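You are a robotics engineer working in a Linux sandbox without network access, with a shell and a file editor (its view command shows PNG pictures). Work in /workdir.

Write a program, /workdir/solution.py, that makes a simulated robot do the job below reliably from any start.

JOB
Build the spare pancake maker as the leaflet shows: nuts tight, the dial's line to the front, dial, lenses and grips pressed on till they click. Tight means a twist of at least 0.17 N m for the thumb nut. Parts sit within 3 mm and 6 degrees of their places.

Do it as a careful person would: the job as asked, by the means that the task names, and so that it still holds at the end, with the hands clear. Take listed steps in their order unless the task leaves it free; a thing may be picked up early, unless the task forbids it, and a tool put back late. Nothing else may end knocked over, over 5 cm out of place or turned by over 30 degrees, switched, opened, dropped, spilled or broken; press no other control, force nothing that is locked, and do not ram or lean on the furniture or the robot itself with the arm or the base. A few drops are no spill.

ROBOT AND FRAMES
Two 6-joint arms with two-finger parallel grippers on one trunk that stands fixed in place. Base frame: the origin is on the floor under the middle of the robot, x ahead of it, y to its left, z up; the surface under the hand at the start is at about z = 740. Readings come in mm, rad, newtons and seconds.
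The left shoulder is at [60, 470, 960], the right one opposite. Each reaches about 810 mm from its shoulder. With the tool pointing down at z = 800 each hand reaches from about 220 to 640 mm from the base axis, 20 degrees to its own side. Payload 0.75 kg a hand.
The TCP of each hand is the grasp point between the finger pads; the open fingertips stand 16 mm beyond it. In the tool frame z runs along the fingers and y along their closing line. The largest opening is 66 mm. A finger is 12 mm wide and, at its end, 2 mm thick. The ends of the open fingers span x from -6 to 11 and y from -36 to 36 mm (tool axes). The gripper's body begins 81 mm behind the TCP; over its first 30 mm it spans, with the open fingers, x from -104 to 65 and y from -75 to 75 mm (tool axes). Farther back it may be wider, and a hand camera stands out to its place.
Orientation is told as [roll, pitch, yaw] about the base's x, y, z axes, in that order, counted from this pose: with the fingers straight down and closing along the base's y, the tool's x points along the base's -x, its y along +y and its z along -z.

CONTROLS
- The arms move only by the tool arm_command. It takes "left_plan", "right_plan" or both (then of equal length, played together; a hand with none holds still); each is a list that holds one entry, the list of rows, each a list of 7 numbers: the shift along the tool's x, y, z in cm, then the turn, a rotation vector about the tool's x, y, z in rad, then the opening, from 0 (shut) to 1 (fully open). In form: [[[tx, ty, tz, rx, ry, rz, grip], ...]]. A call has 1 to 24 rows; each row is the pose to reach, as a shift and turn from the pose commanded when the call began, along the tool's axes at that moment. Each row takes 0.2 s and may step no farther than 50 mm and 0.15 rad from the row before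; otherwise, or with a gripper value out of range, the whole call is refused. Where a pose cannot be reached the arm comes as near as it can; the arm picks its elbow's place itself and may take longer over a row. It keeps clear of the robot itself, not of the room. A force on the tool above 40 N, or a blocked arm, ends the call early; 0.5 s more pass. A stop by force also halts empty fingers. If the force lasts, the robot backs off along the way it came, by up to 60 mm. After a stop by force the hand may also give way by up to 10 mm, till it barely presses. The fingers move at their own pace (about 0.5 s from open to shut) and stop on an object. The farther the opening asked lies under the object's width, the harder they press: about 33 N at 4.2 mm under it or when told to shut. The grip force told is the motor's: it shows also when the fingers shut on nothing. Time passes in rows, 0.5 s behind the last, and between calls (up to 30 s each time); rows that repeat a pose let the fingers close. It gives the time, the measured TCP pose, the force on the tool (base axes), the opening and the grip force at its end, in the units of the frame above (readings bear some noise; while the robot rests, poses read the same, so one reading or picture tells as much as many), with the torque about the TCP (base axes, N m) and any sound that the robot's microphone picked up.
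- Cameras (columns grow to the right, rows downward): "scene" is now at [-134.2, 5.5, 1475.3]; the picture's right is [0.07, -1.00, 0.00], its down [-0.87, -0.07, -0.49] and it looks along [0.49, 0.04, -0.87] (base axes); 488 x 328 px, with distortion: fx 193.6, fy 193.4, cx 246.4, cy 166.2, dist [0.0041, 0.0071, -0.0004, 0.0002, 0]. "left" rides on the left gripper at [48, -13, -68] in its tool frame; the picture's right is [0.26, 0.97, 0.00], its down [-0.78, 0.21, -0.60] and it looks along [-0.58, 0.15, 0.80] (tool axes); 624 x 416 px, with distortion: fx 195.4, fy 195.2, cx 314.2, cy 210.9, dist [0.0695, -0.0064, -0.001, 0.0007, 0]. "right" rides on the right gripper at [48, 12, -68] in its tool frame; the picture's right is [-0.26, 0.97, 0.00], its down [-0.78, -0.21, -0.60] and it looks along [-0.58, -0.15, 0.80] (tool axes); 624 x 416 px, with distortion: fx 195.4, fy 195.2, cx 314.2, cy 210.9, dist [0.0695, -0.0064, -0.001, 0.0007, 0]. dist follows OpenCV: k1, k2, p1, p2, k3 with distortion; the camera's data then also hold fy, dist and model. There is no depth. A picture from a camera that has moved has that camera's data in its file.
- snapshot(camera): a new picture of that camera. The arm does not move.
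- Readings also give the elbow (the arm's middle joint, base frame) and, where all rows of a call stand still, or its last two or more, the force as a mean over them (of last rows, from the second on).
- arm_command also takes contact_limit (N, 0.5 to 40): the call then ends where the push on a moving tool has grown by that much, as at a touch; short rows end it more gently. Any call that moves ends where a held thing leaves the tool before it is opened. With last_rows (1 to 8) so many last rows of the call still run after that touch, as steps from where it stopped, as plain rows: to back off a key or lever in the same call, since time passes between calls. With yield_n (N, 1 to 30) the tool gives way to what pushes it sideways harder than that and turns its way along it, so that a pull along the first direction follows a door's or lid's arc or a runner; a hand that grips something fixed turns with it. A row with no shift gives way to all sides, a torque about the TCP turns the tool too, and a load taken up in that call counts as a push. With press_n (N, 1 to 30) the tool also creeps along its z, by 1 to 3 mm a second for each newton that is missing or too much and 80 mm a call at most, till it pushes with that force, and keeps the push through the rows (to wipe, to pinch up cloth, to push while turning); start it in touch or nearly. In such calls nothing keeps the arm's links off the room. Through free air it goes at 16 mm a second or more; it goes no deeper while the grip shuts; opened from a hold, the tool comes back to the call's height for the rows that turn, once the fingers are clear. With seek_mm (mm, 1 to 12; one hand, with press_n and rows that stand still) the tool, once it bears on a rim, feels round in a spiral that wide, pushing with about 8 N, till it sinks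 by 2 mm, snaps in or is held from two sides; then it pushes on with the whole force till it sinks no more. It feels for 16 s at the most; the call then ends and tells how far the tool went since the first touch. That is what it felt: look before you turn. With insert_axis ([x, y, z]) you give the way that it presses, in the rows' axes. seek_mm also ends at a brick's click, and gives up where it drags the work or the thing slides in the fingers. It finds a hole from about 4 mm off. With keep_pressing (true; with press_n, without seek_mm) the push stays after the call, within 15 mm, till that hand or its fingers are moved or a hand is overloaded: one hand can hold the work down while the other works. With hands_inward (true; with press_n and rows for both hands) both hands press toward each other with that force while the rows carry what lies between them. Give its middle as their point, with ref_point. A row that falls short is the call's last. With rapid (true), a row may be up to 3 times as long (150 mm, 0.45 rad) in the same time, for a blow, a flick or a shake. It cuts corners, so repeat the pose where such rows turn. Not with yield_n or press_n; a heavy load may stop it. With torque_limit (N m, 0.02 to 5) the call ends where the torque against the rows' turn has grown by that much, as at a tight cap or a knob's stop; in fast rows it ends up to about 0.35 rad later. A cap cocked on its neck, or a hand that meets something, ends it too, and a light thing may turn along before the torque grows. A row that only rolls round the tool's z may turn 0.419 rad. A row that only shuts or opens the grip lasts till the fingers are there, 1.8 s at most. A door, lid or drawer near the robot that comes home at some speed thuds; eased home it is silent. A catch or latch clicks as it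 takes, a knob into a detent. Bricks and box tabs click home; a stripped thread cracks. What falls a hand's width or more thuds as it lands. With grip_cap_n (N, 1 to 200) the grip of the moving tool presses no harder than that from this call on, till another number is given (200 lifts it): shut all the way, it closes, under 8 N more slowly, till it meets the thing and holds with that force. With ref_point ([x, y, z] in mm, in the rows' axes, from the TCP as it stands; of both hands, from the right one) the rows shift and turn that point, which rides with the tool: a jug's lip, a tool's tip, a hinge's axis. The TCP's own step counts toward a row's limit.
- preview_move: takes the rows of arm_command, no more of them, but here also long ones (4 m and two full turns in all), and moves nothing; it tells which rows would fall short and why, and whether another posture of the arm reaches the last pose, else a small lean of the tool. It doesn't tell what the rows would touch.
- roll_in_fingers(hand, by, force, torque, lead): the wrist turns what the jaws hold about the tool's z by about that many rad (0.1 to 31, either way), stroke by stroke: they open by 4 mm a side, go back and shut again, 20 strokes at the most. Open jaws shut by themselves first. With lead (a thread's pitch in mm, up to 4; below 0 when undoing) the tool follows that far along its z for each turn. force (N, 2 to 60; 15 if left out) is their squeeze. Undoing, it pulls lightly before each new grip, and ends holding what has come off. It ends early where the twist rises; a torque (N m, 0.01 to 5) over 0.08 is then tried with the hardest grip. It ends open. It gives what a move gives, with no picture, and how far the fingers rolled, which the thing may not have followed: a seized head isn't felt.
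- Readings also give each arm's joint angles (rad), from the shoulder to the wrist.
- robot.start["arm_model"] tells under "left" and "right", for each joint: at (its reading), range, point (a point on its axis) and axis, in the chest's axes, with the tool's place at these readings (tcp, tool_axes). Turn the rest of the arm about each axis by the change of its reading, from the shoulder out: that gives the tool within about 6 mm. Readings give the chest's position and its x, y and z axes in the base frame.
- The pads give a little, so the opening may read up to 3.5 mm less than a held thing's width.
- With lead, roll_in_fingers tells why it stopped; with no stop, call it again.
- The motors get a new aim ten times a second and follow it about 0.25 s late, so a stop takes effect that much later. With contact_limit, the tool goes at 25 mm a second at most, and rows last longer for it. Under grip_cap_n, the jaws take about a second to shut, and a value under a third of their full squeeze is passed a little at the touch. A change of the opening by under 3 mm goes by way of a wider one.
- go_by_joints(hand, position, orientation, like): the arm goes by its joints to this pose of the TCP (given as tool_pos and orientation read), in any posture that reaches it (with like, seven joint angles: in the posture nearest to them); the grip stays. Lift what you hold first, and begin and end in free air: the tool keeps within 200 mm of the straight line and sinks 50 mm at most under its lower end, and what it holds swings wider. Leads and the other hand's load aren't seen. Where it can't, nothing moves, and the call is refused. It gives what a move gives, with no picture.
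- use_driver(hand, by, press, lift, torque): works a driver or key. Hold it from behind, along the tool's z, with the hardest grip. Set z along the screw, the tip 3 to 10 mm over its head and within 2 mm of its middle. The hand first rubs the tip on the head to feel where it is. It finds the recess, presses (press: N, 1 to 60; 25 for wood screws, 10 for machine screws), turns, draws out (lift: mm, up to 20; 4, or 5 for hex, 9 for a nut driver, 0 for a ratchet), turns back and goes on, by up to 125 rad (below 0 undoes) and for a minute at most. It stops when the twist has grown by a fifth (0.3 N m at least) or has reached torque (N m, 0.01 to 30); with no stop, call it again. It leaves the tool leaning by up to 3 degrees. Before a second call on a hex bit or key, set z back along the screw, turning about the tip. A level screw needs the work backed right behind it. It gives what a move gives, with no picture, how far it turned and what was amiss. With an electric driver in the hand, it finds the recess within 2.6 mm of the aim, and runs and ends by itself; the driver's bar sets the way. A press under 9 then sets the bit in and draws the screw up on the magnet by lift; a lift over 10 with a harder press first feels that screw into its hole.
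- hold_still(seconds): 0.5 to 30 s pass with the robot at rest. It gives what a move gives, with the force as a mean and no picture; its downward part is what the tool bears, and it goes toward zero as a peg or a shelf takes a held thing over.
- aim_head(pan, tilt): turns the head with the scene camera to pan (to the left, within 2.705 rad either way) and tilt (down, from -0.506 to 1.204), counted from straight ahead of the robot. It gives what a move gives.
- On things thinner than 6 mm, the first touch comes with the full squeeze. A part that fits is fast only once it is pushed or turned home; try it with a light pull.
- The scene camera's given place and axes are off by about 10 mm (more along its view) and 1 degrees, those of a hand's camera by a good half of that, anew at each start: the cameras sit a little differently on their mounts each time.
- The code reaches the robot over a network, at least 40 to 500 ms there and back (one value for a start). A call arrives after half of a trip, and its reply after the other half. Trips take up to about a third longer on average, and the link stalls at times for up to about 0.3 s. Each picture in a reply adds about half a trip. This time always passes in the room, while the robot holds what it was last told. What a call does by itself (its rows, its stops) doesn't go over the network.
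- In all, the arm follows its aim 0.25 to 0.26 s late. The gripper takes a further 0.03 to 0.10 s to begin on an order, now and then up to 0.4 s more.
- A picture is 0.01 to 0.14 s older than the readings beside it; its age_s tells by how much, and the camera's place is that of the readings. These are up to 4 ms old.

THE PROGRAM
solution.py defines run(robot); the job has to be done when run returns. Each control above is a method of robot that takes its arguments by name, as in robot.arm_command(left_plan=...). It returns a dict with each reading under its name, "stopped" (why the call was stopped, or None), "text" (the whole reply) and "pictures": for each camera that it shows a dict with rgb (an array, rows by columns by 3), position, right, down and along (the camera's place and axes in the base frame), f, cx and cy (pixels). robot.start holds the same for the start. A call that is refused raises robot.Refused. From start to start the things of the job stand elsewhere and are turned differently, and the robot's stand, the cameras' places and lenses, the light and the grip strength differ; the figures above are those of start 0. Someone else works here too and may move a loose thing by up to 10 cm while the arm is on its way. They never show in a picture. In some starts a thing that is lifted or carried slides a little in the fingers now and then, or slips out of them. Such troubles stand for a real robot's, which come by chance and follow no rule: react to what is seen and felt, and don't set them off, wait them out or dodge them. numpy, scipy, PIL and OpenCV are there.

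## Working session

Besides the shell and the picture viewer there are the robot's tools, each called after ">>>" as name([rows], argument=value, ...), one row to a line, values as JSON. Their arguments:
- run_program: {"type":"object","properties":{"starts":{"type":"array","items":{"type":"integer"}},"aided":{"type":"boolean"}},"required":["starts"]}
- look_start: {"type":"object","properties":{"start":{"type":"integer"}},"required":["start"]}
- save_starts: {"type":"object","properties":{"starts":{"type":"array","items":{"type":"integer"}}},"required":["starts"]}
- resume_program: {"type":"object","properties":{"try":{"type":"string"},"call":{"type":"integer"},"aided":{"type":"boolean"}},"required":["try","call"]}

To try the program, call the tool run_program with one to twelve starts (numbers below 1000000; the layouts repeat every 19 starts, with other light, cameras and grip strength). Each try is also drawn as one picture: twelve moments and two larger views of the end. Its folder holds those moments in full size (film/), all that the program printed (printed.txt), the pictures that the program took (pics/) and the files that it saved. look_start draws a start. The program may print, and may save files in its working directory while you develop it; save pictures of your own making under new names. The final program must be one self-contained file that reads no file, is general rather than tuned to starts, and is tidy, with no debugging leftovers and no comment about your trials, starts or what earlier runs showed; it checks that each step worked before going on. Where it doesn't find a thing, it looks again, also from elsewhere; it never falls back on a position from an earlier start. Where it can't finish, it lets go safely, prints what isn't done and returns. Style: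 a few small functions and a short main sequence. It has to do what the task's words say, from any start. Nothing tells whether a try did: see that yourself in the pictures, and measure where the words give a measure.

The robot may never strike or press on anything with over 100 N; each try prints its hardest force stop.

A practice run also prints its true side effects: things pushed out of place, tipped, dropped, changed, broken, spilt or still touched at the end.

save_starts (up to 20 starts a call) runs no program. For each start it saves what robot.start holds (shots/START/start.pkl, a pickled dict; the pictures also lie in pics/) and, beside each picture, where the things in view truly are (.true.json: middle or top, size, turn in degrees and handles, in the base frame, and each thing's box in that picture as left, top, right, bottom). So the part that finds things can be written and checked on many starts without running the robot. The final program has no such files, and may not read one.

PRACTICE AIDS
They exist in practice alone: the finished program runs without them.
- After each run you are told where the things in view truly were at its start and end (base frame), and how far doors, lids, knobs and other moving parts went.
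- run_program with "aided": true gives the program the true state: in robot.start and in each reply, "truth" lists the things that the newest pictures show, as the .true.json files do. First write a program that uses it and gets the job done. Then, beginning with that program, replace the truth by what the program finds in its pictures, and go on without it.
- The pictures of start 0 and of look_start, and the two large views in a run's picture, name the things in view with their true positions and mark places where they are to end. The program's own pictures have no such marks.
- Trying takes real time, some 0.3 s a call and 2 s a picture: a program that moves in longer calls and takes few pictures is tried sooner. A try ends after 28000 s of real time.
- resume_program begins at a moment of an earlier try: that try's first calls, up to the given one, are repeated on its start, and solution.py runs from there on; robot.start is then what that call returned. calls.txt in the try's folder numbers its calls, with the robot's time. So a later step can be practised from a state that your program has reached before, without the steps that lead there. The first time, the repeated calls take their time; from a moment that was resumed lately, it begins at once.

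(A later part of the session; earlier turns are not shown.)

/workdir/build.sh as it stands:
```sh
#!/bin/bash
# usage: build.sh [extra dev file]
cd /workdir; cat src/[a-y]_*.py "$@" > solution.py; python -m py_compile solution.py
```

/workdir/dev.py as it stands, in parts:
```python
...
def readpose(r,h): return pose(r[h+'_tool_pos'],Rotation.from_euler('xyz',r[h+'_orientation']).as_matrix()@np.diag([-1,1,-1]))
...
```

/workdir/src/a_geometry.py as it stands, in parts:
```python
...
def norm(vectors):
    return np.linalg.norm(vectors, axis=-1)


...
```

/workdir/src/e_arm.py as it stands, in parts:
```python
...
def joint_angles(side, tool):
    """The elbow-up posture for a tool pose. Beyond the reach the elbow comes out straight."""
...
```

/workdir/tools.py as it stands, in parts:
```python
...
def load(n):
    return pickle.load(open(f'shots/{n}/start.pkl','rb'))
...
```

>>> run_program(starts=[0,1,2,3,4,5,6,7,8,9,10,11], aided=true)

```text
start 0: the program ran to its end; ended at 192 s after 136 calls; force stops 0; side effects: none; picture: runs/009_start0/film.png
truly, at the start (base frame, mm): pancake maker housing middle [508.0, -20.0, 769.0], turned -80.0 degrees; thermostat middle [377.0, 190.0, 760.0], turned -145.0 degrees; heat fuse middle [557.0, 317.0, 748.0], turned -18.0 degrees; control cover middle [313.0, 360.0, 758.0], turned 109.0 degrees; heat shield middle [543.0, 201.0, 752.0], turned -102.0 degrees; insulator middle [464.0, -252.0, 753.0], turned 27.0 degrees; insulator middle [383.0, -213.0, 753.0], turned 105.0 degrees; insulator middle [309.0, -55.0, 753.0], turned 167.0 degrees; heating element middle [467.0, 440.0, 764.0], turned -107.0 degrees; hot plate middle [634.0, -365.0, 755.0], turned 96.0 degrees; heat dial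 middle [318.0, 266.0, 748.0], turned -73.0 degrees; red lens middle [422.0, 257.0, 748.0], turned -8.0 degrees; green lens middle [303.0, 167.0, 748.0], turned -110.0 degrees; thumb nut middle [322.0, 124.0, 747.0], turned 114.0 degrees; handle grip middle [404.0, -276.0, 757.0], turned -100.0 degrees; thumb nut middle [438.0, -196.0, 747.0], turned -64.0 degrees
truly, at the end (base frame, mm): pancake maker housing middle [508.0, -20.0, 769.0], turned -80.0 degrees; thermostat middle [377.0, 190.0, 760.0], turned -145.0 degrees; heat fuse middle [557.0, 317.0, 748.0], turned -18.0 degrees; control cover middle [313.0, 360.0, 758.0], turned 109.0 degrees; heat shield middle [543.0, 201.0, 752.0], turned -102.0 degrees; insulator middle [464.0, -252.0, 753.0], turned 27.0 degrees; insulator middle [383.0, -213.0, 753.0], turned 105.0 degrees; insulator middle [309.0, -55.0, 753.0], turned 167.0 degrees; heating element middle [467.0, 440.0, 764.0], turned -107.0 degrees; hot plate middle [634.0, -365.0, 755.0], turned 96.0 degrees; heat dial middle [318.0, 266.0, 748.0], turned -73.0 degrees; thumb nut middle [322.0, 124.0, 747.0], turned 114.0 degrees; handle grip middle [404.0, -276.0, 757.0], turned -100.0 degrees; thumb nut middle [438.0, -196.0, 747.0], turned -64.0 degrees; handle grip middle [280.0, -243.0, 757.0], turned -63.0 degrees; element rest middle [479.0, 436.0, 750.0], turned -107.0 degrees
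wall 291.5185308456421

start 1: the program ran to its end; ended at 225 s after 136 calls; force stops 0; side effects: none; picture: runs/009_start1/film.png
truly, at the start (base frame, mm): pancake maker housing middle [513.0, 13.0, 769.0], turned -89.0 degrees; thermostat middle [275.0, -62.0, 760.0], turned -15.0 degrees; heat fuse middle [292.0, 205.0, 748.0], turned 67.0 degrees; control cover middle [387.0, 213.0, 758.0], turned -107.0 degrees; heat shield middle [546.0, 228.0, 752.0], turned -94.0 degrees; insulator middle [618.0, -174.0, 753.0], turned -34.0 degrees; insulator middle [366.0, -171.0, 753.0], turned 159.0 degrees; insulator middle [513.0, -178.0, 753.0], turned 34.0 degrees; heating element middle [455.0, 425.0, 764.0], turned -79.0 degrees; hot plate middle [476.0, -331.0, 755.0], turned 175.0 degrees; heat dial middle [414.0, 311.0, 748.0], turned -57.0 degrees; red lens middle [316.0, 146.0, 748.0], turned -79.0 degrees; green lens middle [311.0, 97.0, 748.0], turned -75.0 degrees; thumb nut middle [348.0, -9.0, 747.0], turned -95.0 degrees; handle grip middle [429.0, -121.0, 757.0], turned 33.0 degrees; thumb nut middle [326.0, -60.0, 747.0], turned -75.0 degrees
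truly, at the end (base frame, mm): pancake maker housing middle [513.0, 13.0, 769.0], turned -89.0 degrees; thermostat middle [275.0, -62.0, 760.0], turned -15.0 degrees; heat fuse middle [292.0, 205.0, 748.0], turned 67.0 degrees; control cover middle [387.0, 213.0, 758.0], turned -107.0 degrees; heat shield middle [546.0, 228.0, 752.0], turned -94.0 degrees; insulator middle [618.0, -174.0, 753.0], turned -34.0 degrees; insulator middle [366.0, -171.0, 753.0], turned 159.0 degrees; insulator middle [513.0, -178.0, 753.0], turned 34.0 degrees; heating element middle [455.0, 425.0, 764.0], turned -79.0 degrees; hot plate middle [476.0, -331.0, 755.0], turned 175.0 degrees; heat dial middle [414.0, 311.0, 748.0], turned -57.0 degrees; red lens middle [316.0, 146.0, 748.0], turned -79.0 degrees; green lens middle [311.0, 97.0, 748.0], turned -75.0 degrees; thumb nut middle [348.0, -9.0, 747.0], turned -95.0 degrees; handle grip middle [429.0, -121.0, 757.0], turned 33.0 degrees; thumb nut middle [326.0, -60.0, 747.0], turned -75.0 degrees
wall 321.78582787513733

start 2: the program ran to its end; ended at 241 s after 136 calls; force stops 0; side effects: none; picture: runs/009_start2/film.png
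truly, at the start (base frame, mm): pancake maker housing middle [503.0, 19.0, 769.0], turned -98.0 degrees; thermostat middle [404.0, 236.0, 760.0], turned -22.0 degrees; heat fuse middle [400.0, 177.0, 748.0], turned 134.0 degrees; control cover middle [309.0, 294.0, 758.0], turned 56.0 degrees; heat shield middle [592.0, 241.0, 752.0], turned -83.0 degrees; insulator middle [354.0, -149.0, 753.0], turned 91.0 degrees; insulator middle [395.0, -252.0, 753.0], turned 145.0 degrees; insulator middle [409.0, -375.0, 753.0], turned 117.0 degrees; heating element middle [496.0, 428.0, 764.0], turned -64.0 degrees; hot plate middle [557.0, -281.0, 755.0], turned -92.0 degrees; heat dial middle [287.0, 205.0, 748.0], turned -91.0 degrees; red lens middle [334.0, 147.0, 748.0], turned -116.0 degrees; green lens middle [274.0, 105.0, 748.0], turned -97.0 degrees; thumb nut middle [314.0, -2.0, 747.0], turned -62.0 degrees; handle grip middle [422.0, -133.0, 757.0], turned -59.0 degrees; thumb nut middle [335.0, -96.0, 747.0], turned 179.0 degrees
truly, at the end (base frame, mm): pancake maker housing middle [503.0, 19.0, 769.0], turned -98.0 degrees; thermostat middle [404.0, 236.0, 760.0], turned -22.0 degrees; heat fuse middle [400.0, 177.0, 748.0], turned 134.0 degrees; control cover middle [309.0, 294.0, 758.0], turned 56.0 degrees; heat shield middle [592.0, 241.0, 752.0], turned -83.0 degrees; insulator middle [354.0, -149.0, 753.0], turned 91.0 degrees; insulator middle [395.0, -252.0, 753.0], turned 145.0 degrees; insulator middle [409.0, -375.0, 753.0], turned 117.0 degrees; heating element middle [496.0, 428.0, 764.0], turned -64.0 degrees; hot plate middle [557.0, -281.0, 755.0], turned -92.0 degrees; heat dial middle [287.0, 205.0, 748.0], turned -91.0 degrees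; green lens middle [274.0, 105.0, 748.0], turned -97.0 degrees; thumb nut middle [314.0, -2.0, 747.0], turned -62.0 degrees; handle grip middle [422.0, -133.0, 757.0], turned -59.0 degrees; thumb nut middle [335.0, -96.0, 747.0], turned 179.0 degrees; handle grip middle [286.0, -252.0, 757.0], turned -115.0 degrees
wall 334.93080472946167

start 3: the program ran to its end; ended at 189 s after 135 calls; force stops 0; side effects: none; picture: runs/009_start3/film.png
truly, at the start (base frame, mm): pancake maker housing middle [450.0, 71.0, 769.0], turned -178.0 degrees; thermostat middle [318.0, 449.0, 760.0], turned 3.0 degrees; heat fuse middle [385.0, 524.0, 748.0], turned -2.0 degrees; control cover middle [296.0, 353.0, 758.0], turned -107.0 degrees; heat shield middle [576.0, 321.0, 752.0], turned 31.0 degrees; insulator middle [336.0, -265.0, 753.0], turned 81.0 degrees; insulator middle [388.0, -104.0, 753.0], turned -76.0 degrees; insulator middle [315.0, -201.0, 753.0], turned -78.0 degrees; heating element middle [492.0, 532.0, 764.0], turned -86.0 degrees; hot plate middle [532.0, -282.0, 755.0], turned -166.0 degrees; heat dial middle [441.0, 252.0, 748.0], turned -154.0 degrees; red lens middle [279.0, 241.0, 748.0], turned -116.0 degrees; green lens middle [355.0, 247.0, 748.0], turned -140.0 degrees; thumb nut middle [284.0, 107.0, 747.0], turned -56.0 degrees; handle grip middle [297.0, -63.0, 757.0], turned -1.0 degrees; thumb nut middle [315.0, 30.0, 747.0], turned -72.0 degrees
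truly, at the end (base frame, mm): pancake maker housing middle [450.0, 71.0, 769.0], turned -178.0 degrees; thermostat middle [318.0, 449.0, 760.0], turned 3.0 degrees; heat fuse middle [385.0, 524.0, 748.0], turned -2.0 degrees; control cover middle [296.0, 353.0, 758.0], turned -107.0 degrees; heat shield middle [576.0, 321.0, 752.0], turned 31.0 degrees; insulator middle [336.0, -265.0, 753.0], turned 81.0 degrees; insulator middle [388.0, -104.0, 753.0], turned -76.0 degrees; insulator middle [315.0, -201.0, 753.0], turned -78.0 degrees; heating element middle [492.0, 532.0, 764.0], turned -86.0 degrees; hot plate middle [470.0, -317.0, 755.0], turned -165.0 degrees; heat dial middle [441.0, 252.0, 748.0], turned -154.0 degrees; thumb nut middle [284.0, 107.0, 747.0], turned -56.0 degrees; handle grip middle [297.0, -63.0, 757.0], turned -1.0 degrees; thumb nut middle [315.0, 30.0, 747.0], turned -72.0 degrees; handle grip middle [285.0, -151.0, 757.0], turned 172.0 degrees; element rest middle [504.0, 533.0, 750.0], turned -86.0 degrees
wall 281.7067058086395

start 4: the program ran to its end; ended at 236 s after 134 calls; force stops 1, the hardest at 40 N; side effects: none; picture: runs/009_start4/film.png
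truly, at the start (base frame, mm): pancake maker housing middle [506.0, 0.0, 769.0], turned -89.0 degrees; thermostat middle [313.0, 182.0, 760.0], turned -106.0 degrees; heat fuse middle [410.0, 336.0, 748.0], turned -61.0 degrees; control cover middle [306.0, 276.0, 758.0], turned 99.0 degrees; heat shield middle [497.0, 219.0, 752.0], turned -173.0 degrees; insulator middle [358.0, -373.0, 753.0], turned -24.0 degrees; insulator middle [382.0, -186.0, 753.0], turned -178.0 degrees; insulator middle [363.0, -258.0, 753.0], turned 74.0 degrees; heating element middle [537.0, 413.0, 764.0], turned -110.0 degrees; hot plate middle [529.0, -264.0, 755.0], turned -84.0 degrees; heat dial middle [381.0, 289.0, 748.0], turned 71.0 degrees; red lens middle [274.0, 128.0, 748.0], turned -60.0 degrees; green lens middle [346.0, -56.0, 748.0], turned -108.0 degrees; thumb nut middle [297.0, -50.0, 747.0], turned -109.0 degrees; handle grip middle [302.0, -172.0, 757.0], turned 172.0 degrees; thumb nut middle [294.0, -100.0, 747.0], turned -35.0 degrees
truly, at the end (base frame, mm): pancake maker housing middle [506.0, 0.0, 769.0], turned -89.0 degrees; thermostat middle [313.0, 182.0, 760.0], turned -106.0 degrees; heat fuse middle [410.0, 336.0, 748.0], turned -61.0 degrees; control cover middle [306.0, 276.0, 758.0], turned 99.0 degrees; heat shield middle [497.0, 219.0, 752.0], turned -173.0 degrees; insulator middle [358.0, -373.0, 753.0], turned -24.0 degrees; insulator middle [382.0, -186.0, 753.0], turned -178.0 degrees; insulator middle [363.0, -258.0, 753.0], turned 74.0 degrees; heating element middle [537.0, 413.0, 764.0], turned -110.0 degrees; hot plate middle [529.0, -264.0, 755.0], turned -84.0 degrees; heat dial middle [381.0, 289.0, 748.0], turned 71.0 degrees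; green lens middle [346.0, -56.0, 748.0], turned -108.0 degrees; thumb nut middle [297.0, -50.0, 747.0], turned -109.0 degrees; handle grip middle [302.0, -172.0, 757.0], turned 172.0 degrees; thumb nut middle [294.0, -100.0, 747.0], turned -35.0 degrees; handle grip middle [292.0, -282.0, 757.0], turned -104.0 degrees
wall 319.64920949935913

start 5: the program ran to its end; ended at 206 s after 136 calls; force stops 0; side effects: none; picture: runs/009_start5/film.png
truly, at the start (base frame, mm): pancake maker housing middle [561.0, 49.0, 769.0], turned -98.0 degrees; thermostat middle [421.0, 249.0, 760.0], turned 152.0 degrees; heat fuse middle [364.0, 184.0, 748.0], turned -135.0 degrees; control cover middle [349.0, 392.0, 758.0], turned 123.0 degrees; heat shield middle [564.0, 269.0, 752.0], turned -83.0 degrees; insulator middle [358.0, -337.0, 753.0], turned 91.0 degrees; insulator middle [362.0, -261.0, 753.0], turned -5.0 degrees; insulator middle [437.0, -179.0, 753.0], turned -103.0 degrees; heating element middle [647.0, 446.0, 764.0], turned -88.0 degrees; hot plate middle [581.0, -228.0, 755.0], turned -92.0 degrees; heat dial middle [436.0, 399.0, 748.0], turned -139.0 degrees; red lens middle [320.0, 149.0, 748.0], turned -71.0 degrees; green lens middle [392.0, 109.0, 748.0], turned -69.0 degrees; thumb nut middle [344.0, 55.0, 747.0], turned 145.0 degrees; handle grip middle [340.0, -127.0, 757.0], turned -111.0 degrees; thumb nut middle [358.0, -26.0, 747.0], turned 23.0 degrees
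truly, at the end (base frame, mm): pancake maker housing middle [561.0, 49.0, 769.0], turned -98.0 degrees; thermostat middle [421.0, 249.0, 760.0], turned 152.0 degrees; heat fuse middle [364.0, 184.0, 748.0], turned -135.0 degrees; control cover middle [349.0, 392.0, 758.0], turned 123.0 degrees; heat shield middle [564.0, 269.0, 752.0], turned -83.0 degrees; insulator middle [358.0, -337.0, 753.0], turned 91.0 degrees; insulator middle [362.0, -261.0, 753.0], turned -5.0 degrees; insulator middle [437.0, -179.0, 753.0], turned -103.0 degrees; heating element middle [647.0, 446.0, 764.0], turned -88.0 degrees; hot plate middle [581.0, -228.0, 755.0], turned -92.0 degrees; heat dial middle [436.0, 399.0, 748.0], turned -139.0 degrees; red lens middle [320.0, 149.0, 748.0], turned -71.0 degrees; green lens middle [392.0, 109.0, 748.0], turned -69.0 degrees; thumb nut middle [344.0, 55.0, 747.0], turned 145.0 degrees; handle grip middle [340.0, -127.0, 757.0], turned -111.0 degrees; thumb nut middle [358.0, -26.0, 747.0], turned 23.0 degrees
wall 308.73267364501953

start 6: the program ran to its end; ended at 198 s after 136 calls; force stops 1, the hardest at 40 N; side effects: none; picture: runs/009_start6/film.png
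truly, at the start (base frame, mm): pancake maker housing middle [520.0, 1.0, 769.0], turned -90.0 degrees; thermostat middle [478.0, 375.0, 760.0], turned 79.0 degrees; heat fuse middle [382.0, 276.0, 748.0], turned 9.0 degrees; control cover middle [369.0, 369.0, 758.0], turned 88.0 degrees; heat shield middle [673.0, 233.0, 752.0], turned 92.0 degrees; insulator middle [370.0, -345.0, 753.0], turned -172.0 degrees; insulator middle [484.0, -131.0, 753.0], turned -98.0 degrees; insulator middle [322.0, -72.0, 753.0], turned 145.0 degrees; heating element middle [602.0, 432.0, 764.0], turned -81.0 degrees; hot plate middle [551.0, -325.0, 755.0], turned 108.0 degrees; heat dial middle [404.0, 138.0, 748.0], turned -110.0 degrees; red lens middle [429.0, 244.0, 748.0], turned 43.0 degrees; green lens middle [471.0, 122.0, 748.0], turned -100.0 degrees; thumb nut middle [328.0, 40.0, 747.0], turned -106.0 degrees; handle grip middle [393.0, -132.0, 757.0], turned -89.0 degrees; thumb nut middle [324.0, -11.0, 747.0], turned -101.0 degrees
truly, at the end (base frame, mm): pancake maker housing middle [520.0, 1.0, 769.0], turned -90.0 degrees; thermostat middle [478.0, 375.0, 760.0], turned 79.0 degrees; heat fuse middle [382.0, 276.0, 748.0], turned 9.0 degrees; control cover middle [369.0, 369.0, 758.0], turned 88.0 degrees; heat shield middle [673.0, 233.0, 752.0], turned 92.0 degrees; insulator middle [370.0, -345.0, 753.0], turned -172.0 degrees; insulator middle [484.0, -131.0, 753.0], turned -98.0 degrees; insulator middle [322.0, -72.0, 753.0], turned 145.0 degrees; heating element middle [602.0, 432.0, 764.0], turned -81.0 degrees; hot plate middle [551.0, -325.0, 755.0], turned 108.0 degrees; heat dial middle [404.0, 138.0, 748.0], turned -110.0 degrees; thumb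 nut middle [328.0, 40.0, 747.0], turned -106.0 degrees; handle grip middle [393.0, -132.0, 757.0], turned -89.0 degrees; thumb nut middle [324.0, -11.0, 747.0], turned -101.0 degrees; handle grip middle [372.0, -291.0, 757.0], turned -83.0 degrees; element rest middle [614.0, 434.0, 750.0], turned -81.0 degrees
wall 291.84396171569824

start 7: the program ran to its end; ended at 217 s after 135 calls; force stops 0; side effects: none; picture: runs/009_start7/film.png
truly, at the start (base frame, mm): pancake maker housing middle [500.0, -20.0, 769.0], turned -94.0 degrees; thermostat middle [383.0, 242.0, 760.0], turned 162.0 degrees; heat fuse middle [366.0, 116.0, 748.0], turned -175.0 degrees; control cover middle [310.0, 353.0, 758.0], turned -93.0 degrees; heat shield middle [581.0, 225.0, 752.0], turned 64.0 degrees; insulator middle [321.0, -283.0, 753.0], turned 85.0 degrees; insulator middle [633.0, -172.0, 753.0], turned 162.0 degrees; insulator middle [378.0, -396.0, 753.0], turned 148.0 degrees; heating element middle [500.0, 413.0, 764.0], turned -93.0 degrees; hot plate middle [557.0, -320.0, 755.0], turned 5.0 degrees; heat dial middle [307.0, 206.0, 748.0], turned 135.0 degrees; red lens middle [272.0, 137.0, 748.0], turned 113.0 degrees; green lens middle [393.0, 175.0, 748.0], turned 4.0 degrees; thumb nut middle [331.0, 27.0, 747.0], turned -71.0 degrees; handle grip middle [272.0, -89.0, 757.0], turned -96.0 degrees; thumb nut middle [294.0, -38.0, 747.0], turned 64.0 degrees
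truly, at the end (base frame, mm): pancake maker housing middle [500.0, -20.0, 769.0], turned -94.0 degrees; thermostat middle [452.0, 305.0, 760.0], turned 163.0 degrees; heat fuse middle [366.0, 116.0, 748.0], turned -175.0 degrees; control cover middle [310.0, 353.0, 758.0], turned -93.0 degrees; heat shield middle [581.0, 225.0, 752.0], turned 64.0 degrees; insulator middle [321.0, -283.0, 753.0], turned 85.0 degrees; insulator middle [633.0, -172.0, 753.0], turned 162.0 degrees; insulator middle [378.0, -396.0, 753.0], turned 148.0 degrees; heating element middle [500.0, 413.0, 764.0], turned -93.0 degrees; hot plate middle [557.0, -320.0, 755.0], turned 5.0 degrees; heat dial middle [307.0, 206.0, 748.0], turned 135.0 degrees; red lens middle [272.0, 137.0, 748.0], turned 113.0 degrees; green lens middle [393.0, 175.0, 748.0], turned 4.0 degrees; thumb nut middle [331.0, 27.0, 747.0], turned -71.0 degrees; handle grip middle [272.0, -89.0, 757.0], turned -96.0 degrees; thumb nut middle [294.0, -38.0, 747.0], turned 64.0 degrees
wall 300.97042894363403

start 8: the program ran to its end; ended at 195 s after 135 calls; force stops 1, the hardest at 40 N; side effects: none; picture: runs/009_start8/film.png
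truly, at the start (base frame, mm): pancake maker housing middle [524.0, 13.0, 769.0], turned -2.0 degrees; thermostat middle [376.0, 401.0, 760.0], turned -68.0 degrees; heat fuse middle [451.0, 521.0, 748.0], turned -89.0 degrees; control cover middle [312.0, 268.0, 758.0], turned -81.0 degrees; heat shield middle [517.0, 238.0, 752.0], turned -89.0 degrees; insulator middle [335.0, -341.0, 753.0], turned -84.0 degrees; insulator middle [268.0, 10.0, 753.0], turned -67.0 degrees; insulator middle [377.0, -183.0, 753.0], turned -151.0 degrees; heating element middle [550.0, 389.0, 764.0], turned -90.0 degrees; hot plate middle [535.0, -292.0, 755.0], turned -98.0 degrees; heat dial middle [404.0, 218.0, 748.0], turned -10.0 degrees; red lens middle [312.0, 140.0, 748.0], turned 71.0 degrees; green lens middle [297.0, 69.0, 748.0], turned 37.0 degrees; thumb nut middle [383.0, -4.0, 747.0], turned -69.0 degrees; handle grip middle [375.0, -72.0, 757.0], turned 92.0 degrees; thumb nut middle [332.0, -49.0, 747.0], turned 7.0 degrees
truly, at the end (base frame, mm): pancake maker housing middle [524.0, 13.0, 769.0], turned -2.0 degrees; thermostat middle [376.0, 401.0, 760.0], turned -68.0 degrees; heat fuse middle [451.0, 521.0, 748.0], turned -89.0 degrees; control cover middle [312.0, 268.0, 758.0], turned -81.0 degrees; heat shield middle [517.0, 238.0, 752.0], turned -89.0 degrees; insulator middle [335.0, -341.0, 753.0], turned -84.0 degrees; insulator middle [268.0, 10.0, 753.0], turned -67.0 degrees; insulator middle [377.0, -183.0, 753.0], turned -151.0 degrees; heating element middle [550.0, 389.0, 764.0], turned -90.0 degrees; hot plate middle [535.0, -292.0, 755.0], turned -98.0 degrees; heat dial middle [404.0, 218.0, 748.0], turned -10.0 degrees; red lens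 middle [312.0, 140.0, 748.0], turned 71.0 degrees; thumb nut middle [383.0, -4.0, 747.0], turned -69.0 degrees; handle grip middle [375.0, -72.0, 757.0], turned 92.0 degrees; thumb nut middle [332.0, -49.0, 747.0], turned 7.0 degrees; handle grip middle [295.0, -176.0, 757.0], turned -120.0 degrees
wall 287.50711131095886

start 9: the program ran to its end; ended at 200 s after 134 calls; force stops 0; side effects: none; picture: runs/009_start9/film.png
truly, at the start (base frame, mm): pancake maker housing middle [541.0, 63.0, 769.0], turned -89.0 degrees; thermostat middle [314.0, 139.0, 760.0], turned -41.0 degrees; heat fuse middle [332.0, 280.0, 748.0], turned 167.0 degrees; control cover middle [391.0, 358.0, 758.0], turned 90.0 degrees; heat shield middle [565.0, 289.0, 752.0], turned 88.0 degrees; insulator middle [316.0, -271.0, 753.0], turned -126.0 degrees; insulator middle [368.0, -57.0, 753.0], turned -118.0 degrees; insulator middle [387.0, -278.0, 753.0], turned -166.0 degrees; heating element middle [626.0, 457.0, 764.0], turned -80.0 degrees; hot plate middle [555.0, -226.0, 755.0], turned -98.0 degrees; heat dial middle [460.0, 228.0, 748.0], turned -94.0 degrees; red lens middle [465.0, 185.0, 748.0], turned -101.0 degrees; green lens middle [379.0, 109.0, 748.0], turned -95.0 degrees; thumb nut middle [340.0, 56.0, 747.0], turned -176.0 degrees; handle grip middle [336.0, -112.0, 757.0], turned -95.0 degrees; thumb nut middle [362.0, 7.0, 747.0], turned -90.0 degrees
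truly, at the end (base frame, mm): pancake maker housing middle [541.0, 63.0, 769.0], turned -89.0 degrees; thermostat middle [314.0, 139.0, 760.0], turned -41.0 degrees; heat fuse middle [332.0, 280.0, 748.0], turned 167.0 degrees; control cover middle [391.0, 358.0, 758.0], turned 90.0 degrees; heat shield middle [565.0, 289.0, 752.0], turned 88.0 degrees; insulator middle [316.0, -271.0, 753.0], turned -126.0 degrees; insulator middle [368.0, -57.0, 753.0], turned -118.0 degrees; insulator middle [387.0, -278.0, 753.0], turned -166.0 degrees; heating element middle [626.0, 457.0, 764.0], turned -80.0 degrees; hot plate middle [555.0, -226.0, 755.0], turned -98.0 degrees; heat dial middle [460.0, 228.0, 748.0], turned -94.0 degrees; red lens middle [465.0, 185.0, 748.0], turned -101.0 degrees; green lens middle [379.0, 109.0, 748.0], turned -95.0 degrees; thumb nut middle [340.0, 56.0, 747.0], turned -176.0 degrees; handle grip middle [336.0, -112.0, 757.0], turned -95.0 degrees; thumb nut middle [362.0, 7.0, 747.0], turned -90.0 degrees
wall 285.3544397354126

start 10: the program ran to its end; ended at 228 s after 134 calls; force stops 1, the hardest at 40 N; side effects: none; picture: runs/009_start10/film.png
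truly, at the start (base frame, mm): pancake maker housing middle [465.0, 36.0, 769.0], turned -91.0 degrees; thermostat middle [389.0, 189.0, 760.0], turned -20.0 degrees; heat fuse middle [417.0, 384.0, 748.0], turned 9.0 degrees; control cover middle [330.0, 290.0, 758.0], turned 159.0 degrees; heat shield middle [537.0, 257.0, 752.0], turned -94.0 degrees; insulator middle [370.0, -132.0, 753.0], turned 66.0 degrees; insulator middle [582.0, -107.0, 753.0], turned 75.0 degrees; insulator middle [505.0, -167.0, 753.0], turned -90.0 degrees; heating element middle [538.0, 441.0, 764.0], turned -104.0 degrees; hot plate middle [542.0, -364.0, 755.0], turned -74.0 degrees; heat dial middle [329.0, 176.0, 748.0], turned 178.0 degrees; red lens middle [278.0, 152.0, 748.0], turned -95.0 degrees; green lens middle [284.0, 84.0, 748.0], turned -128.0 degrees; thumb nut middle [298.0, 26.0, 747.0], turned 165.0 degrees; handle grip middle [370.0, -207.0, 757.0], turned -60.0 degrees; thumb nut middle [295.0, -98.0, 747.0], turned 57.0 degrees
truly, at the end (base frame, mm): pancake maker housing middle [465.0, 36.0, 769.0], turned -91.0 degrees; thermostat middle [389.0, 189.0, 760.0], turned -20.0 degrees; heat fuse middle [417.0, 384.0, 748.0], turned 9.0 degrees; control cover middle [330.0, 290.0, 758.0], turned 159.0 degrees; heat shield middle [537.0, 257.0, 752.0], turned -94.0 degrees; insulator middle [370.0, -132.0, 753.0], turned 66.0 degrees; insulator middle [582.0, -107.0, 753.0], turned 75.0 degrees; insulator middle [505.0, -167.0, 753.0], turned -90.0 degrees; heating element middle [538.0, 441.0, 764.0], turned -104.0 degrees; hot plate middle [542.0, -364.0, 755.0], turned -74.0 degrees; heat dial middle [329.0, 176.0, 748.0], turned 178.0 degrees; thumb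 nut middle [298.0, 26.0, 747.0], turned 165.0 degrees; handle grip middle [370.0, -207.0, 757.0], turned -60.0 degrees; thumb nut middle [295.0, -98.0, 747.0], turned 57.0 degrees; handle grip middle [286.0, -212.0, 757.0], turned -161.0 degrees; element rest middle [550.0, 438.0, 750.0], turned -104.0 degrees
wall 326.2472014427185

start 11: the program ran to its end; ended at 209 s after 138 calls; force stops 1, the hardest at 40 N; side effects: none; picture: runs/009_start11/film.png
truly, at the start (base frame, mm): pancake maker housing middle [533.0, -38.0, 769.0], turned 93.0 degrees; thermostat middle [406.0, 143.0, 760.0], turned 39.0 degrees; heat fuse middle [353.0, 216.0, 748.0], turned -122.0 degrees; control cover middle [410.0, 415.0, 758.0], turned 3.0 degrees; heat shield middle [618.0, 226.0, 752.0], turned -28.0 degrees; insulator middle [298.0, 14.0, 753.0], turned 45.0 degrees; insulator middle [482.0, -315.0, 753.0], turned -114.0 degrees; insulator middle [425.0, -197.0, 753.0], turned -77.0 degrees; heating element middle [615.0, 429.0, 764.0], turned -93.0 degrees; hot plate middle [635.0, -372.0, 755.0], turned 80.0 degrees; heat dial middle [427.0, 292.0, 748.0], turned -58.0 degrees; red lens middle [332.0, 106.0, 748.0], turned -30.0 degrees; green lens middle [364.0, 4.0, 748.0], turned 10.0 degrees; thumb nut middle [473.0, 117.0, 747.0], turned -96.0 degrees; handle grip middle [339.0, -168.0, 757.0], turned -94.0 degrees; thumb nut middle [363.0, -47.0, 747.0], turned -36.0 degrees
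truly, at the end (base frame, mm): pancake maker housing middle [533.0, -38.0, 769.0], turned 93.0 degrees; thermostat middle [406.0, 143.0, 760.0], turned 39.0 degrees; heat fuse middle [353.0, 216.0, 748.0], turned -122.0 degrees; control cover middle [410.0, 415.0, 758.0], turned 3.0 degrees; heat shield middle [618.0, 226.0, 752.0], turned -28.0 degrees; insulator middle [298.0, 14.0, 753.0], turned 45.0 degrees; insulator middle [482.0, -315.0, 753.0], turned -114.0 degrees; insulator middle [425.0, -197.0, 753.0], turned -77.0 degrees; heating element middle [615.0, 429.0, 764.0], turned -93.0 degrees; hot plate middle [635.0, -372.0, 755.0], turned 80.0 degrees; heat dial middle [427.0, 292.0, 748.0], turned -58.0 degrees; thumb nut middle [473.0, 117.0, 747.0], turned -96.0 degrees; handle grip middle [339.0, -168.0, 757.0], turned -94.0 degrees; thumb nut middle [363.0, -47.0, 747.0], turned -36.0 degrees; handle grip middle [421.0, -280.0, 757.0], turned -58.0 degrees
wall 294.8117492198944
```

```bash
free -m
```

```text
               total        used        free      shared  buff/cache   available
Mem:            3984         341        3242          13         626        3643
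Swap:              0           0           0
```

```bash
cd /workdir; export OMP_NUM_THREADS=1
for n in 4 6 8 10 11; do echo $n; grep -n -i -B1 "stop" runs/009_start$n/calls.txt | head; done; head -5 runs/009_start4/calls.txt
python - <<'EOF'
from dev import *
for n in (4,6,8,10,11):
    L=pickle.load(open(f'runs/009_start{n}/log.pkl','rb'))
    for i,e in enumerate(L[1:]):
        if e['read']['stopped']: print(n,i+1,e['h'],e['read']['stopped'],e['read'][e['h']+'_tool_pos'],e['read'][e['h']+'_ft_force'],L[i]['aim'][:3,3],e['read'][e['h']+'_joint angles'])
EOF
```

```text
4
6
8
10
11
1 4.4 s arm_command
2 7.8 s arm_command
3 8.2 s snapshot
4 11.2 s arm_command
5 13.4 s arm_command
```

```bash
cd /workdir; export OMP_NUM_THREADS=1; python - <<'EOF'
from dev import *
for n in (4,6,8,10,11):
    L=pickle.load(open(f'runs/009_start{n}/log.pkl','rb'))
    print(n,[(i,e['h'][0],np.round(norm(np.array(e['read'][e['h']+'_tool_pos'])-e['aim'][:3,3]))) for i,e in enumerate(L) if i and norm(np.array(e['read'][e['h']+'_tool_pos'])-e['aim'][:3,3])>12], len(L))
for n in (0,1,2):
  SV=pickle.load(open(f'runs/009_start{n}/sv.pkl','rb'))
  for s in SV:
    print(n,s['h'][0],s['K'],s['B'],' | '.join(' '.join('%4.1f'%v for v in r[3][:3,3]-s['T'][:3,3]) for r in s['rec']))
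EOF
cat runs/009_start4/calls.txt | head -20; ls runs/009_start4
```

```text
4 [(30, 'r', np.float64(14.0))] 39
6 [(19, 'l', np.float64(19.0)), (33, 'r', np.float64(13.0))] 39
8 [(10, 'l', np.float64(15.0)), (12, 'l', np.float64(16.0)), (17, 'l', np.float64(15.0)), (18, 'l', np.float64(14.0)), (19, 'l', np.float64(15.0))] 39
10 [(10, 'l', np.float64(12.0)), (12, 'l', np.float64(12.0)), (16, 'l', np.float64(15.0)), (33, 'r', np.float64(12.0))] 39
11 [(11, 'l', np.float64(14.0)), (35, 'r', np.float64(14.0)), (38, 'r', np.float64(12.0))] 39
0 l 5 1.0 -0.5 -1.1  0.3 | -0.9  1.5  0.6 |  0.4 -0.6  0.4 | -0.9  1.2 -1.1 | -0.1 -0.3  1.1 | -0.1  1.4 -1.4
0 l 3 1.0 -4.9 -4.0 -4.7 | -3.1 -2.5 -2.4 | -2.6 -2.5 -2.1 | -2.7 -2.7 -1.7 | -1.4 -3.2 -0.4 | -1.0 -3.2 -0.1
0 l 8 0.8  0.6 -0.1 -7.9 | -1.6 -0.1 -8.1 | -1.5  0.3 -8.1 | -0.7 -0.3 -5.6 | -3.3  1.3 -5.9 | -0.3 -0.6 -2.7
0 l 5 1.3  0.6 -4.5  2.3 | -1.4 -2.8 -3.1 |  0.3 -2.9  2.2 |  0.7 -3.2 -1.5 |  0.3 -4.4  2.1 | -0.8 -2.9 -2.6
0 r 5 1.0  0.5  1.2 -1.4 | -0.8  0.4 -0.9 | -0.8 -0.3 -0.5 |  0.1  0.0  0.5 | -1.0  0.7 -0.9 |  0.3  0.2  0.8
0 r 3 1.0 -1.5  0.6 -1.4 | -0.3  0.8  0.3 | -0.5  0.3 -1.4 | -1.2 -0.2 -1.3 | -0.0  0.2 -0.3 |  0.5  0.1 -0.3
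0 r 8 0.8  0.4  2.4  0.0 | -0.5  1.5  0.8 | -1.8  0.7 -0.7 | -0.2  0.6 -0.7 | -0.1  0.7  0.5 |  0.3  0.7  0.2
0 r 5 1.3 -2.6  0.0 -5.6 |  0.5  0.0 -4.1 | -0.3  0.2 -4.2 | -1.8 -0.6 -6.1 | -0.7 -1.2 -4.1 | -1.2  0.0 -4.3
1 l 5 1.0 -2.3 -3.4 -1.9 | -1.7 -2.2 -1.0 | -2.1 -0.8 -0.9 | -2.0 -2.6 -0.6 | -0.9 -2.4 -0.9 | -1.9 -3.4 -0.7
1 l 3 1.0  0.6  0.4 -6.6 | -2.0 -1.1 -7.5 | -0.8 -0.6 -7.1 | -0.8 -0.3 -6.9 | -0.7 -0.3 -6.7 | -0.8 -0.2 -6.3
1 l 8 0.8 -0.0  0.3  0.3 | -1.2  0.9 -0.7 | -0.3 -1.0 -0.1 | -0.7 -0.5 -0.7 | -1.1 -0.4 -0.6 | -0.4 -0.2 -0.5
1 l 5 1.3 -1.0 -3.6 -1.2 | -0.3 -3.5 -1.1 | -0.7 -3.4 -0.9 | -0.5 -3.3 -0.8 | -0.5 -3.3 -0.6 | -1.9 -3.4 -0.4
1 r 5 1.0  1.1 -0.7 -3.2 | -0.4 -0.2 -5.9 | -0.6 -0.2 -5.9 | -1.0 -0.3 -5.7 | -1.0 -0.2 -5.5 | -1.0 -0.2 -5.3
1 r 3 1.0  2.2 -0.0  7.3 | -1.1  2.4 -0.7 |  0.2  1.9  2.7 |  1.0  2.1  4.5 |  1.0  2.1  4.3 |  0.9  2.1  4.2
1 r 8 0.8 -0.7  2.0 -0.2 | -0.5  1.4  0.2 |  0.1  0.5 -0.0 |  0.1  0.4  0.1 |  0.1  0.3  0.1 |  0.1  0.1  0.1
1 r 5 1.3 -1.1 -1.0 -8.0 | -1.6  0.2 -6.8 |  0.1  0.0 -2.4 | -1.8  0.5 -5.3 |  0.6 -0.3 -2.8 | -2.2  1.2 -6.0
2 l 5 1.0 -2.2 -1.2 -7.1 | -2.1 -0.4 -7.0 | -2.4  0.1 -6.6 | -1.4 -0.8 -3.0 | -1.4  0.1 -5.5 | -1.9  0.2 -3.3
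2 l 3 1.0 -2.0 -2.1 -2.4 | -2.2 -1.4 -1.2 | -1.0 -2.1  0.8 |  0.1 -2.5  0.2 | -1.1 -1.8 -0.2 | -1.2 -1.8 -0.2
2 l 8 0.8 -1.2 -3.0 -1.2 | -1.6 -3.6 -2.8 | -1.7 -2.9 -2.5 | -1.2 -2.8 -2.4 | -0.4 -3.0 -1.5 | -1.1 -2.6 -1.9
2 l 5 1.3 -2.4 -4.0 -2.0 | -0.5 -1.3 -0.2 | -3.8 -3.7 -3.6 | -0.9 -4.3 -0.4 |  0.5 -3.4 -0.3 |  0.4 -3.3 -0.4
2 r 5 1.0 -4.8  3.7 -8.7 | -2.6  3.7 -7.5 | -2.3  2.5 -7.2 | -2.3  2.1 -6.9 | -2.8  2.4 -6.6 | -2.4  2.6 -6.1
2 r 3 1.0 -3.2  2.1  1.1 | -3.8  1.4 -1.7 | -2.3  2.4  1.3 | -3.8  0.6 -1.3 | -1.7  2.1  0.5 | -2.2  1.8  0.6
2 r 8 0.8 -3.8  3.5 -3.0 | -2.5  3.3 -0.6 | -2.1  3.3 -0.3 | -2.0  3.4 -1.4 | -2.9  2.7 -0.5 | -1.5  3.4  0.2
2 r 5 1.3 -2.0  1.9 -0.1 | -1.0  2.3 -1.1 |  0.0  1.5 -1.1 | -0.3  1.1 -1.1 | -0.2  1.2 -1.1 | -0.8  1.1 -1.2
1 4.4 s arm_command
2 7.8 s arm_command
3 8.2 s snapshot
4 11.2 s arm_command
5 13.4 s arm_command
6 13.9 s snapshot
7 16.1 s arm_command
8 16.6 s snapshot
9 18.8 s arm_command
10 19.2 s snapshot
11 21.4 s arm_command
12 21.8 s snapshot
13 24.6 s arm_command
14 25.1 s snapshot
15 29.1 s arm_command
16 29.5 s snapshot
17 32.3 s arm_command
18 32.8 s snapshot
19 35.3 s arm_command
20 35.8 s snapshot
calls.txt
film
film.png
log.pkl
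pics
printed.txt
solution.py
sv.pkl
```

View /workdir/runs/009_start4/film.png

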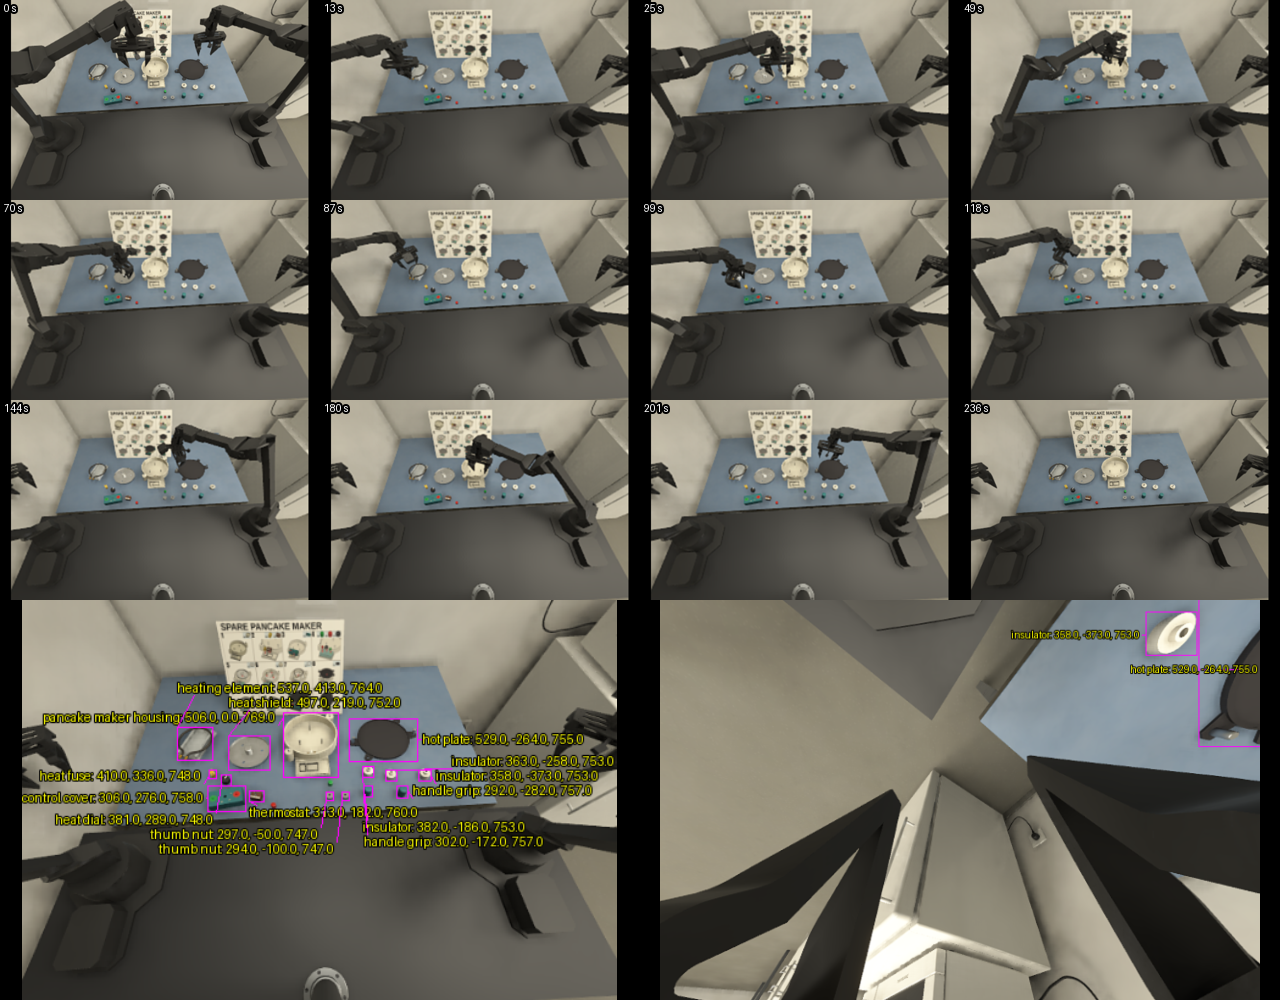

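```bash
cd /workdir; export OMP_NUM_THREADS=1; python - <<'EOF'
from dev import *
np.set_printoptions(precision=0)
for n in range(12):
  L=pickle.load(open(f'runs/009_start{n}/log.pkl','rb'))
  for h in('left','right'):
    E=[e for e in L if e['h']==h and e['tag']=='view'][:11]
    qa=np.array([joint_angles(h,e['aim']) for e in E]); q=np.array([joint_angles(h,readpose(e['read'],h)) for e in E])
    d=np.diff(qa,axis=0); lag=(qa-q)[1:]*1000
    print(n,h[0],' | '.join('%s / %s'%(' '.join('%.0f'%v for v in lag[d[:,k]>0.03,k][:4]),' '.join('%.0f'%v for v in lag[d[:,k]<-0.03,k][:4])) for k in (0,1,2,4,5)))
for n,k in ((1,1),(1,5),(2,5),(0,3)):
    s=pickle.load(open(f'runs/009_start{n}/sv.pkl','rb'))[k]; g=joint_angles(s['h'],s['T']); print(g*1000)
    for r in s['rec']: print(r[0],(r[1]-r[2])*1000,(r[2]-g)*1000)
EOF
```

```text
0 l 2 -3 10 1 / -4 -3 -3 -3 | 5 2 -3 9 / -17 -7 -13 -23 | -4 4 9 10 / -4 -4 10 -13 | -1 -1 4 / -4 4 -7 -7 | 5 -3 -0 4 / -1 -19 -12
0 r 1 6 2 -1 / -5 4 -3 3 | 4 -1 -6 -12 / -24 -10 -24 -1 | 9 5 9 -1 / -3 -3 7 14 | -11 -9 3 1 / -6 2 -5 -0 | 2 8 8 / -7 2 -5 -5
1 l 0 -3 -6 3 / -3 -6 -5 4 | 2 -5 7 -1 / -28 -9 -28 -16 | 16 5 2 8 / 2 2 -13 3 | 5 1 4 / -8 -6 -8 -10 | 1 -1 -6 2 / -12 -9 -22
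1 r 6 7 5 -2 / -1 2 -2 -6 | -1 3 1 -15 / -19 -14 -23 -6 | 5 8 -0 7 / 6 -3 -1 37 | -4 -29 1 / -10 -1 -12 1 | 6 7 4 0 / -3 5 5 -3
2 l 1 -3 2 / -4 -4 -4 -6 | 4 3 -3 3 / -27 -12 -17 -12 | 8 3 4 0 / -4 -11 11 -8 | -11 -1 -5 -1 / -4 1 -5 1 | 0 -1 -0 12 / -16 -11 -21
2 r -2 3 3 -3 / -8 -4 -3 -7 | 2 8 5 10 / -18 -11 -15 -14 | -4 7 6 3 / -8 -24 -16 -19 | 3 4 6 -5 / -5 -0 -1 -9 | 12 33 12 / -5 1 -4 -12
3 l 4 -2 -0 6 / 3 -5 -4 -8 | 0 0 -4 1 / -24 -10 -7 -10 | 11 7 1 5 / 2 -4 8 -6 | -15 -0 / -9 -1 -12 -0 | 4 1 11 6 / -8 -12 -9
3 r 6 4 4 5 / -4 -3 -4 -5 | 4 -2 3 3 / -20 -10 -18 -18 | 7 5 15 5 / -1 -4 0 -2 | -6 -2 -1 / -4 -3 -4 1 | 13 17 18 / -5 -2 3 -9
4 l 2 -2 3 2 / -0 -4 -5 -3 | 4 2 8 -21 / -22 -12 -13 -16 | 1 5 9 1 / -4 -8 -11 42 | -0 -1 / -6 -2 -2 -28 | 6 -3 5 4 / -7 -2 -14
4 r -3 3 1 1 / -5 1 -4 -2 | 3 5 -1 -9 / -17 -11 -27 -14 | 8 4 6 2 / -2 -8 -7 12 | -2 2 5 -10 / -11 -1 -7 -2 | 3 1 5 / -14 -2 -5 -6
5 l 3 1 8 -0 / 1 -4 -6 -3 | 3 10 -13 4 / -29 -8 -17 -18 | 17 3 12 5 / -2 -19 26 -9 | -18 0 -3 / -1 -4 -3 -4 | 5 5 1 5 / -10 1 -20 -6
5 r 2 3 5 10 / -3 4 9 -1 | 6 4 14 -10 / -30 -13 -21 -5 | 11 8 3 -1 / -13 -8 -27 1 | 9 -1 -0 / 1 2 -6 1 | 9 / -8 4 2 -2
6 l 4 3 13 7 / -2 -3 -4 1 | 2 8 -2 -11 / -21 -10 -9 -14 | 0 4 2 9 / -2 -15 4 27 | -7 -21 -0 -5 / -5 5 -1 7 | 4 -0 1 11 / -7 -4 -7 -10
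6 r 2 8 8 5 / -3 3 -0 -3 | -6 -4 -22 1 / -29 -19 -11 -35 | 15 15 8 19 / 13 -0 40 0 | -27 -6 / -18 -8 -7 -0 | 11 11 / -8 2 -3 -3
7 l 6 5 8 7 / -3 -4 -4 7 | -1 1 -1 4 / -15 -14 -16 -17 | -15 12 7 4 / 3 1 3 -6 | -8 1 / -4 18 -12 -5 | 11 10 -2 5 / -3 -9 5 -2
7 r 3 4 2 7 / -6 3 4 -3 | 6 1 -3 -14 / -21 -11 -8 -5 | -2 8 19 2 / -8 -3 8 -9 | -10 1 / -4 9 -6 -11 | 9 22 / -10 3 -1 -3
8 l 1 -4 3 -7 / -6 -9 -9 -10 | 1 1 -3 -9 / -22 -22 -22 -5 | 7 0 1 -7 / -21 -14 -27 -23 | 5 3 5 3 / 6 -7 -6 -1 | 15 19 13 8 / 13 -2
8 r 2 7 7 5 / 2 1 -1 -1 | -0 1 -9 3 / -22 -15 -22 -12 | 14 13 13 14 / 8 6 21 0 | -19 -6 -4 -9 / -14 -10 -13 -11 | 9 11 12 / -3 -1 -1 -2
9 l 1 -2 5 3 / 3 -5 -3 0 | -1 4 -0 4 / -24 -11 -25 -25 | 14 9 13 15 / 3 -10 3 -5 | -7 -4 3 / -9 -11 -5 -10 | 2 2 10 11 / -13 -3 -6 -5
9 r 2 4 6 4 / 0 7 3 2 | 8 1 -3 3 / -31 -15 -22 -34 | 19 8 6 21 / -15 -11 8 -9 | -12 / 1 -8 -1 -14 | 15 5 20 / -0 3 5 -3
10 l -4 -4 -1 -4 / -6 -13 -9 -8 | -16 -12 -18 -1 / -26 -20 -17 -19 | 28 6 19 18 / 10 16 12 -21 | -20 -4 / -16 -18 -28 -17 | 3 10 4 -3 / -4 -8 -3 2
10 r 5 4 4 5 / -2 -1 6 -5 | -2 6 -6 -21 / -23 -10 -22 -25 | 11 6 6 16 / 8 -9 14 22 | -14 -10 -17 -10 / -12 -5 -5 -2 | 3 8 4 15 / -2 -3 1 -5
11 l 6 -1 7 4 / -4 -11 -4 -4 | 6 4 -0 0 / -26 -11 -27 -12 | 8 8 7 5 / -4 1 2 -6 | -8 2 -4 / -4 2 -12 2 | 7 1 1 8 / -19 -7 -12 -23
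11 r -1 2 2 2 / -7 -0 -5 -9 | 6 3 -15 6 / -26 -14 -13 -13 | 16 4 4 11 / -7 -5 28 -4 | -20 -1 -7 / 1 -7 -5 7 | 3 -2 6 -1 / -8 -7 -5 -3
[-809.  994.  592.    0. 1556.  168.]
78.1 [  2. -38.  37.  10. -20.   1.] [  4.  26. -28.  -7.  16.   3.]
79.3 [ -4. -35.  28.   9. -16.  -6.] [ -2.  23. -19.  -6.  12.   1.]
80.5 [  7. -34.  28.   4. -13.  -1.] [ -1.  22. -19.  -1.   9.  -1.]
81.7 [  5. -32.  24.   4. -12.   3.] [ -1.  20. -15.  -1.   8.  -1.]
82.9 [  4. -32.  26.   4. -13.   2.] [ -1.  20. -17.  -1.   9.  -0.]
84.0 [  3. -31.  25.   4. -13.   2.] [ -1.  19. -16.  -1.   9.  -0.]
[ 526. 1107.  470.    0. 1565. 1890.]
188.7 [ -2. -12.  26.  -9. -20.  -4.] [ -4.   4. -33.   6.  21.  -1.]
190.0 [  4. -21.  25.  -9. -13.  -0.] [  2.   9. -16.   6.   9.   3.]
191.1 [ -6. -21.  36. -10. -20.  -6.] [  0.   9. -27.   7.  16.   1.]
192.3 [ -1. -20.  40. -10. -21.  -2.] [ -0.   8. -31.   7.  17.  -1.]
193.5 [  1. -20.  40. -10. -20.   6.] [ -0.   8. -31.   7.  16.  -1.]
194.6 [  1. -19.  37. -10. -18.   6.] [ -0.   7. -28.   7.  14.  -1.]
[ 899.  225. 2007.    0.  910. 1925.]
203.3 [ -1.  -8.   7. -11.  -4.   8.] [ 7. -4.  2.  8. -0. -3.]
204.6 [-13.   8.  -7. -11.  -2.   7.] [ 7.  4.  1.  8.  2. -2.]
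205.9 [-12.  -8.  -4. -10.  -2.   8.] [ 6. -4.  1.  7. -2. -3.]
207.2 [-12.   9.  -3. -11.  -3.   5.] [6. 3. 0. 8. 7. 0.]
208.5 [-12.  -9.  -1.  -6.  -3.  -5.] [ 6. -1. -1.  3. -1.  4.]
209.8 [-11.   4.   3.  -9.   1.  -7.] [ 5. -1. -1.  6.  3.  2.]
[ -156.  -343.  2668.     0.   516. -2027.]
93.7 [ -5.  -4. -11.  42.  13. -33.] [ -3. -11.   3. -38.  -7.  27.]
94.7 [  8.   2. -12.  35.   8. -24.] [  0.  14.   0. -31.  -2.  18.]
95.6 [ -1.  -6.  -1.  34.   4. -21.] [  1.  -9.  -0. -30.   1.  15.]
96.6 [ -4.   7.   1.  37.   7. -23.] [  1.   9.   1. -34. -12.  17.]
97.6 [ -3.  -7.  -3.  45.   6. -33.] [ -1.  -8.  -0. -41.  -0.  27.]
98.5 [  8.   4.   1.  29.   7. -18.] [ -2.  12.   1. -26.  -5.  12.]
```

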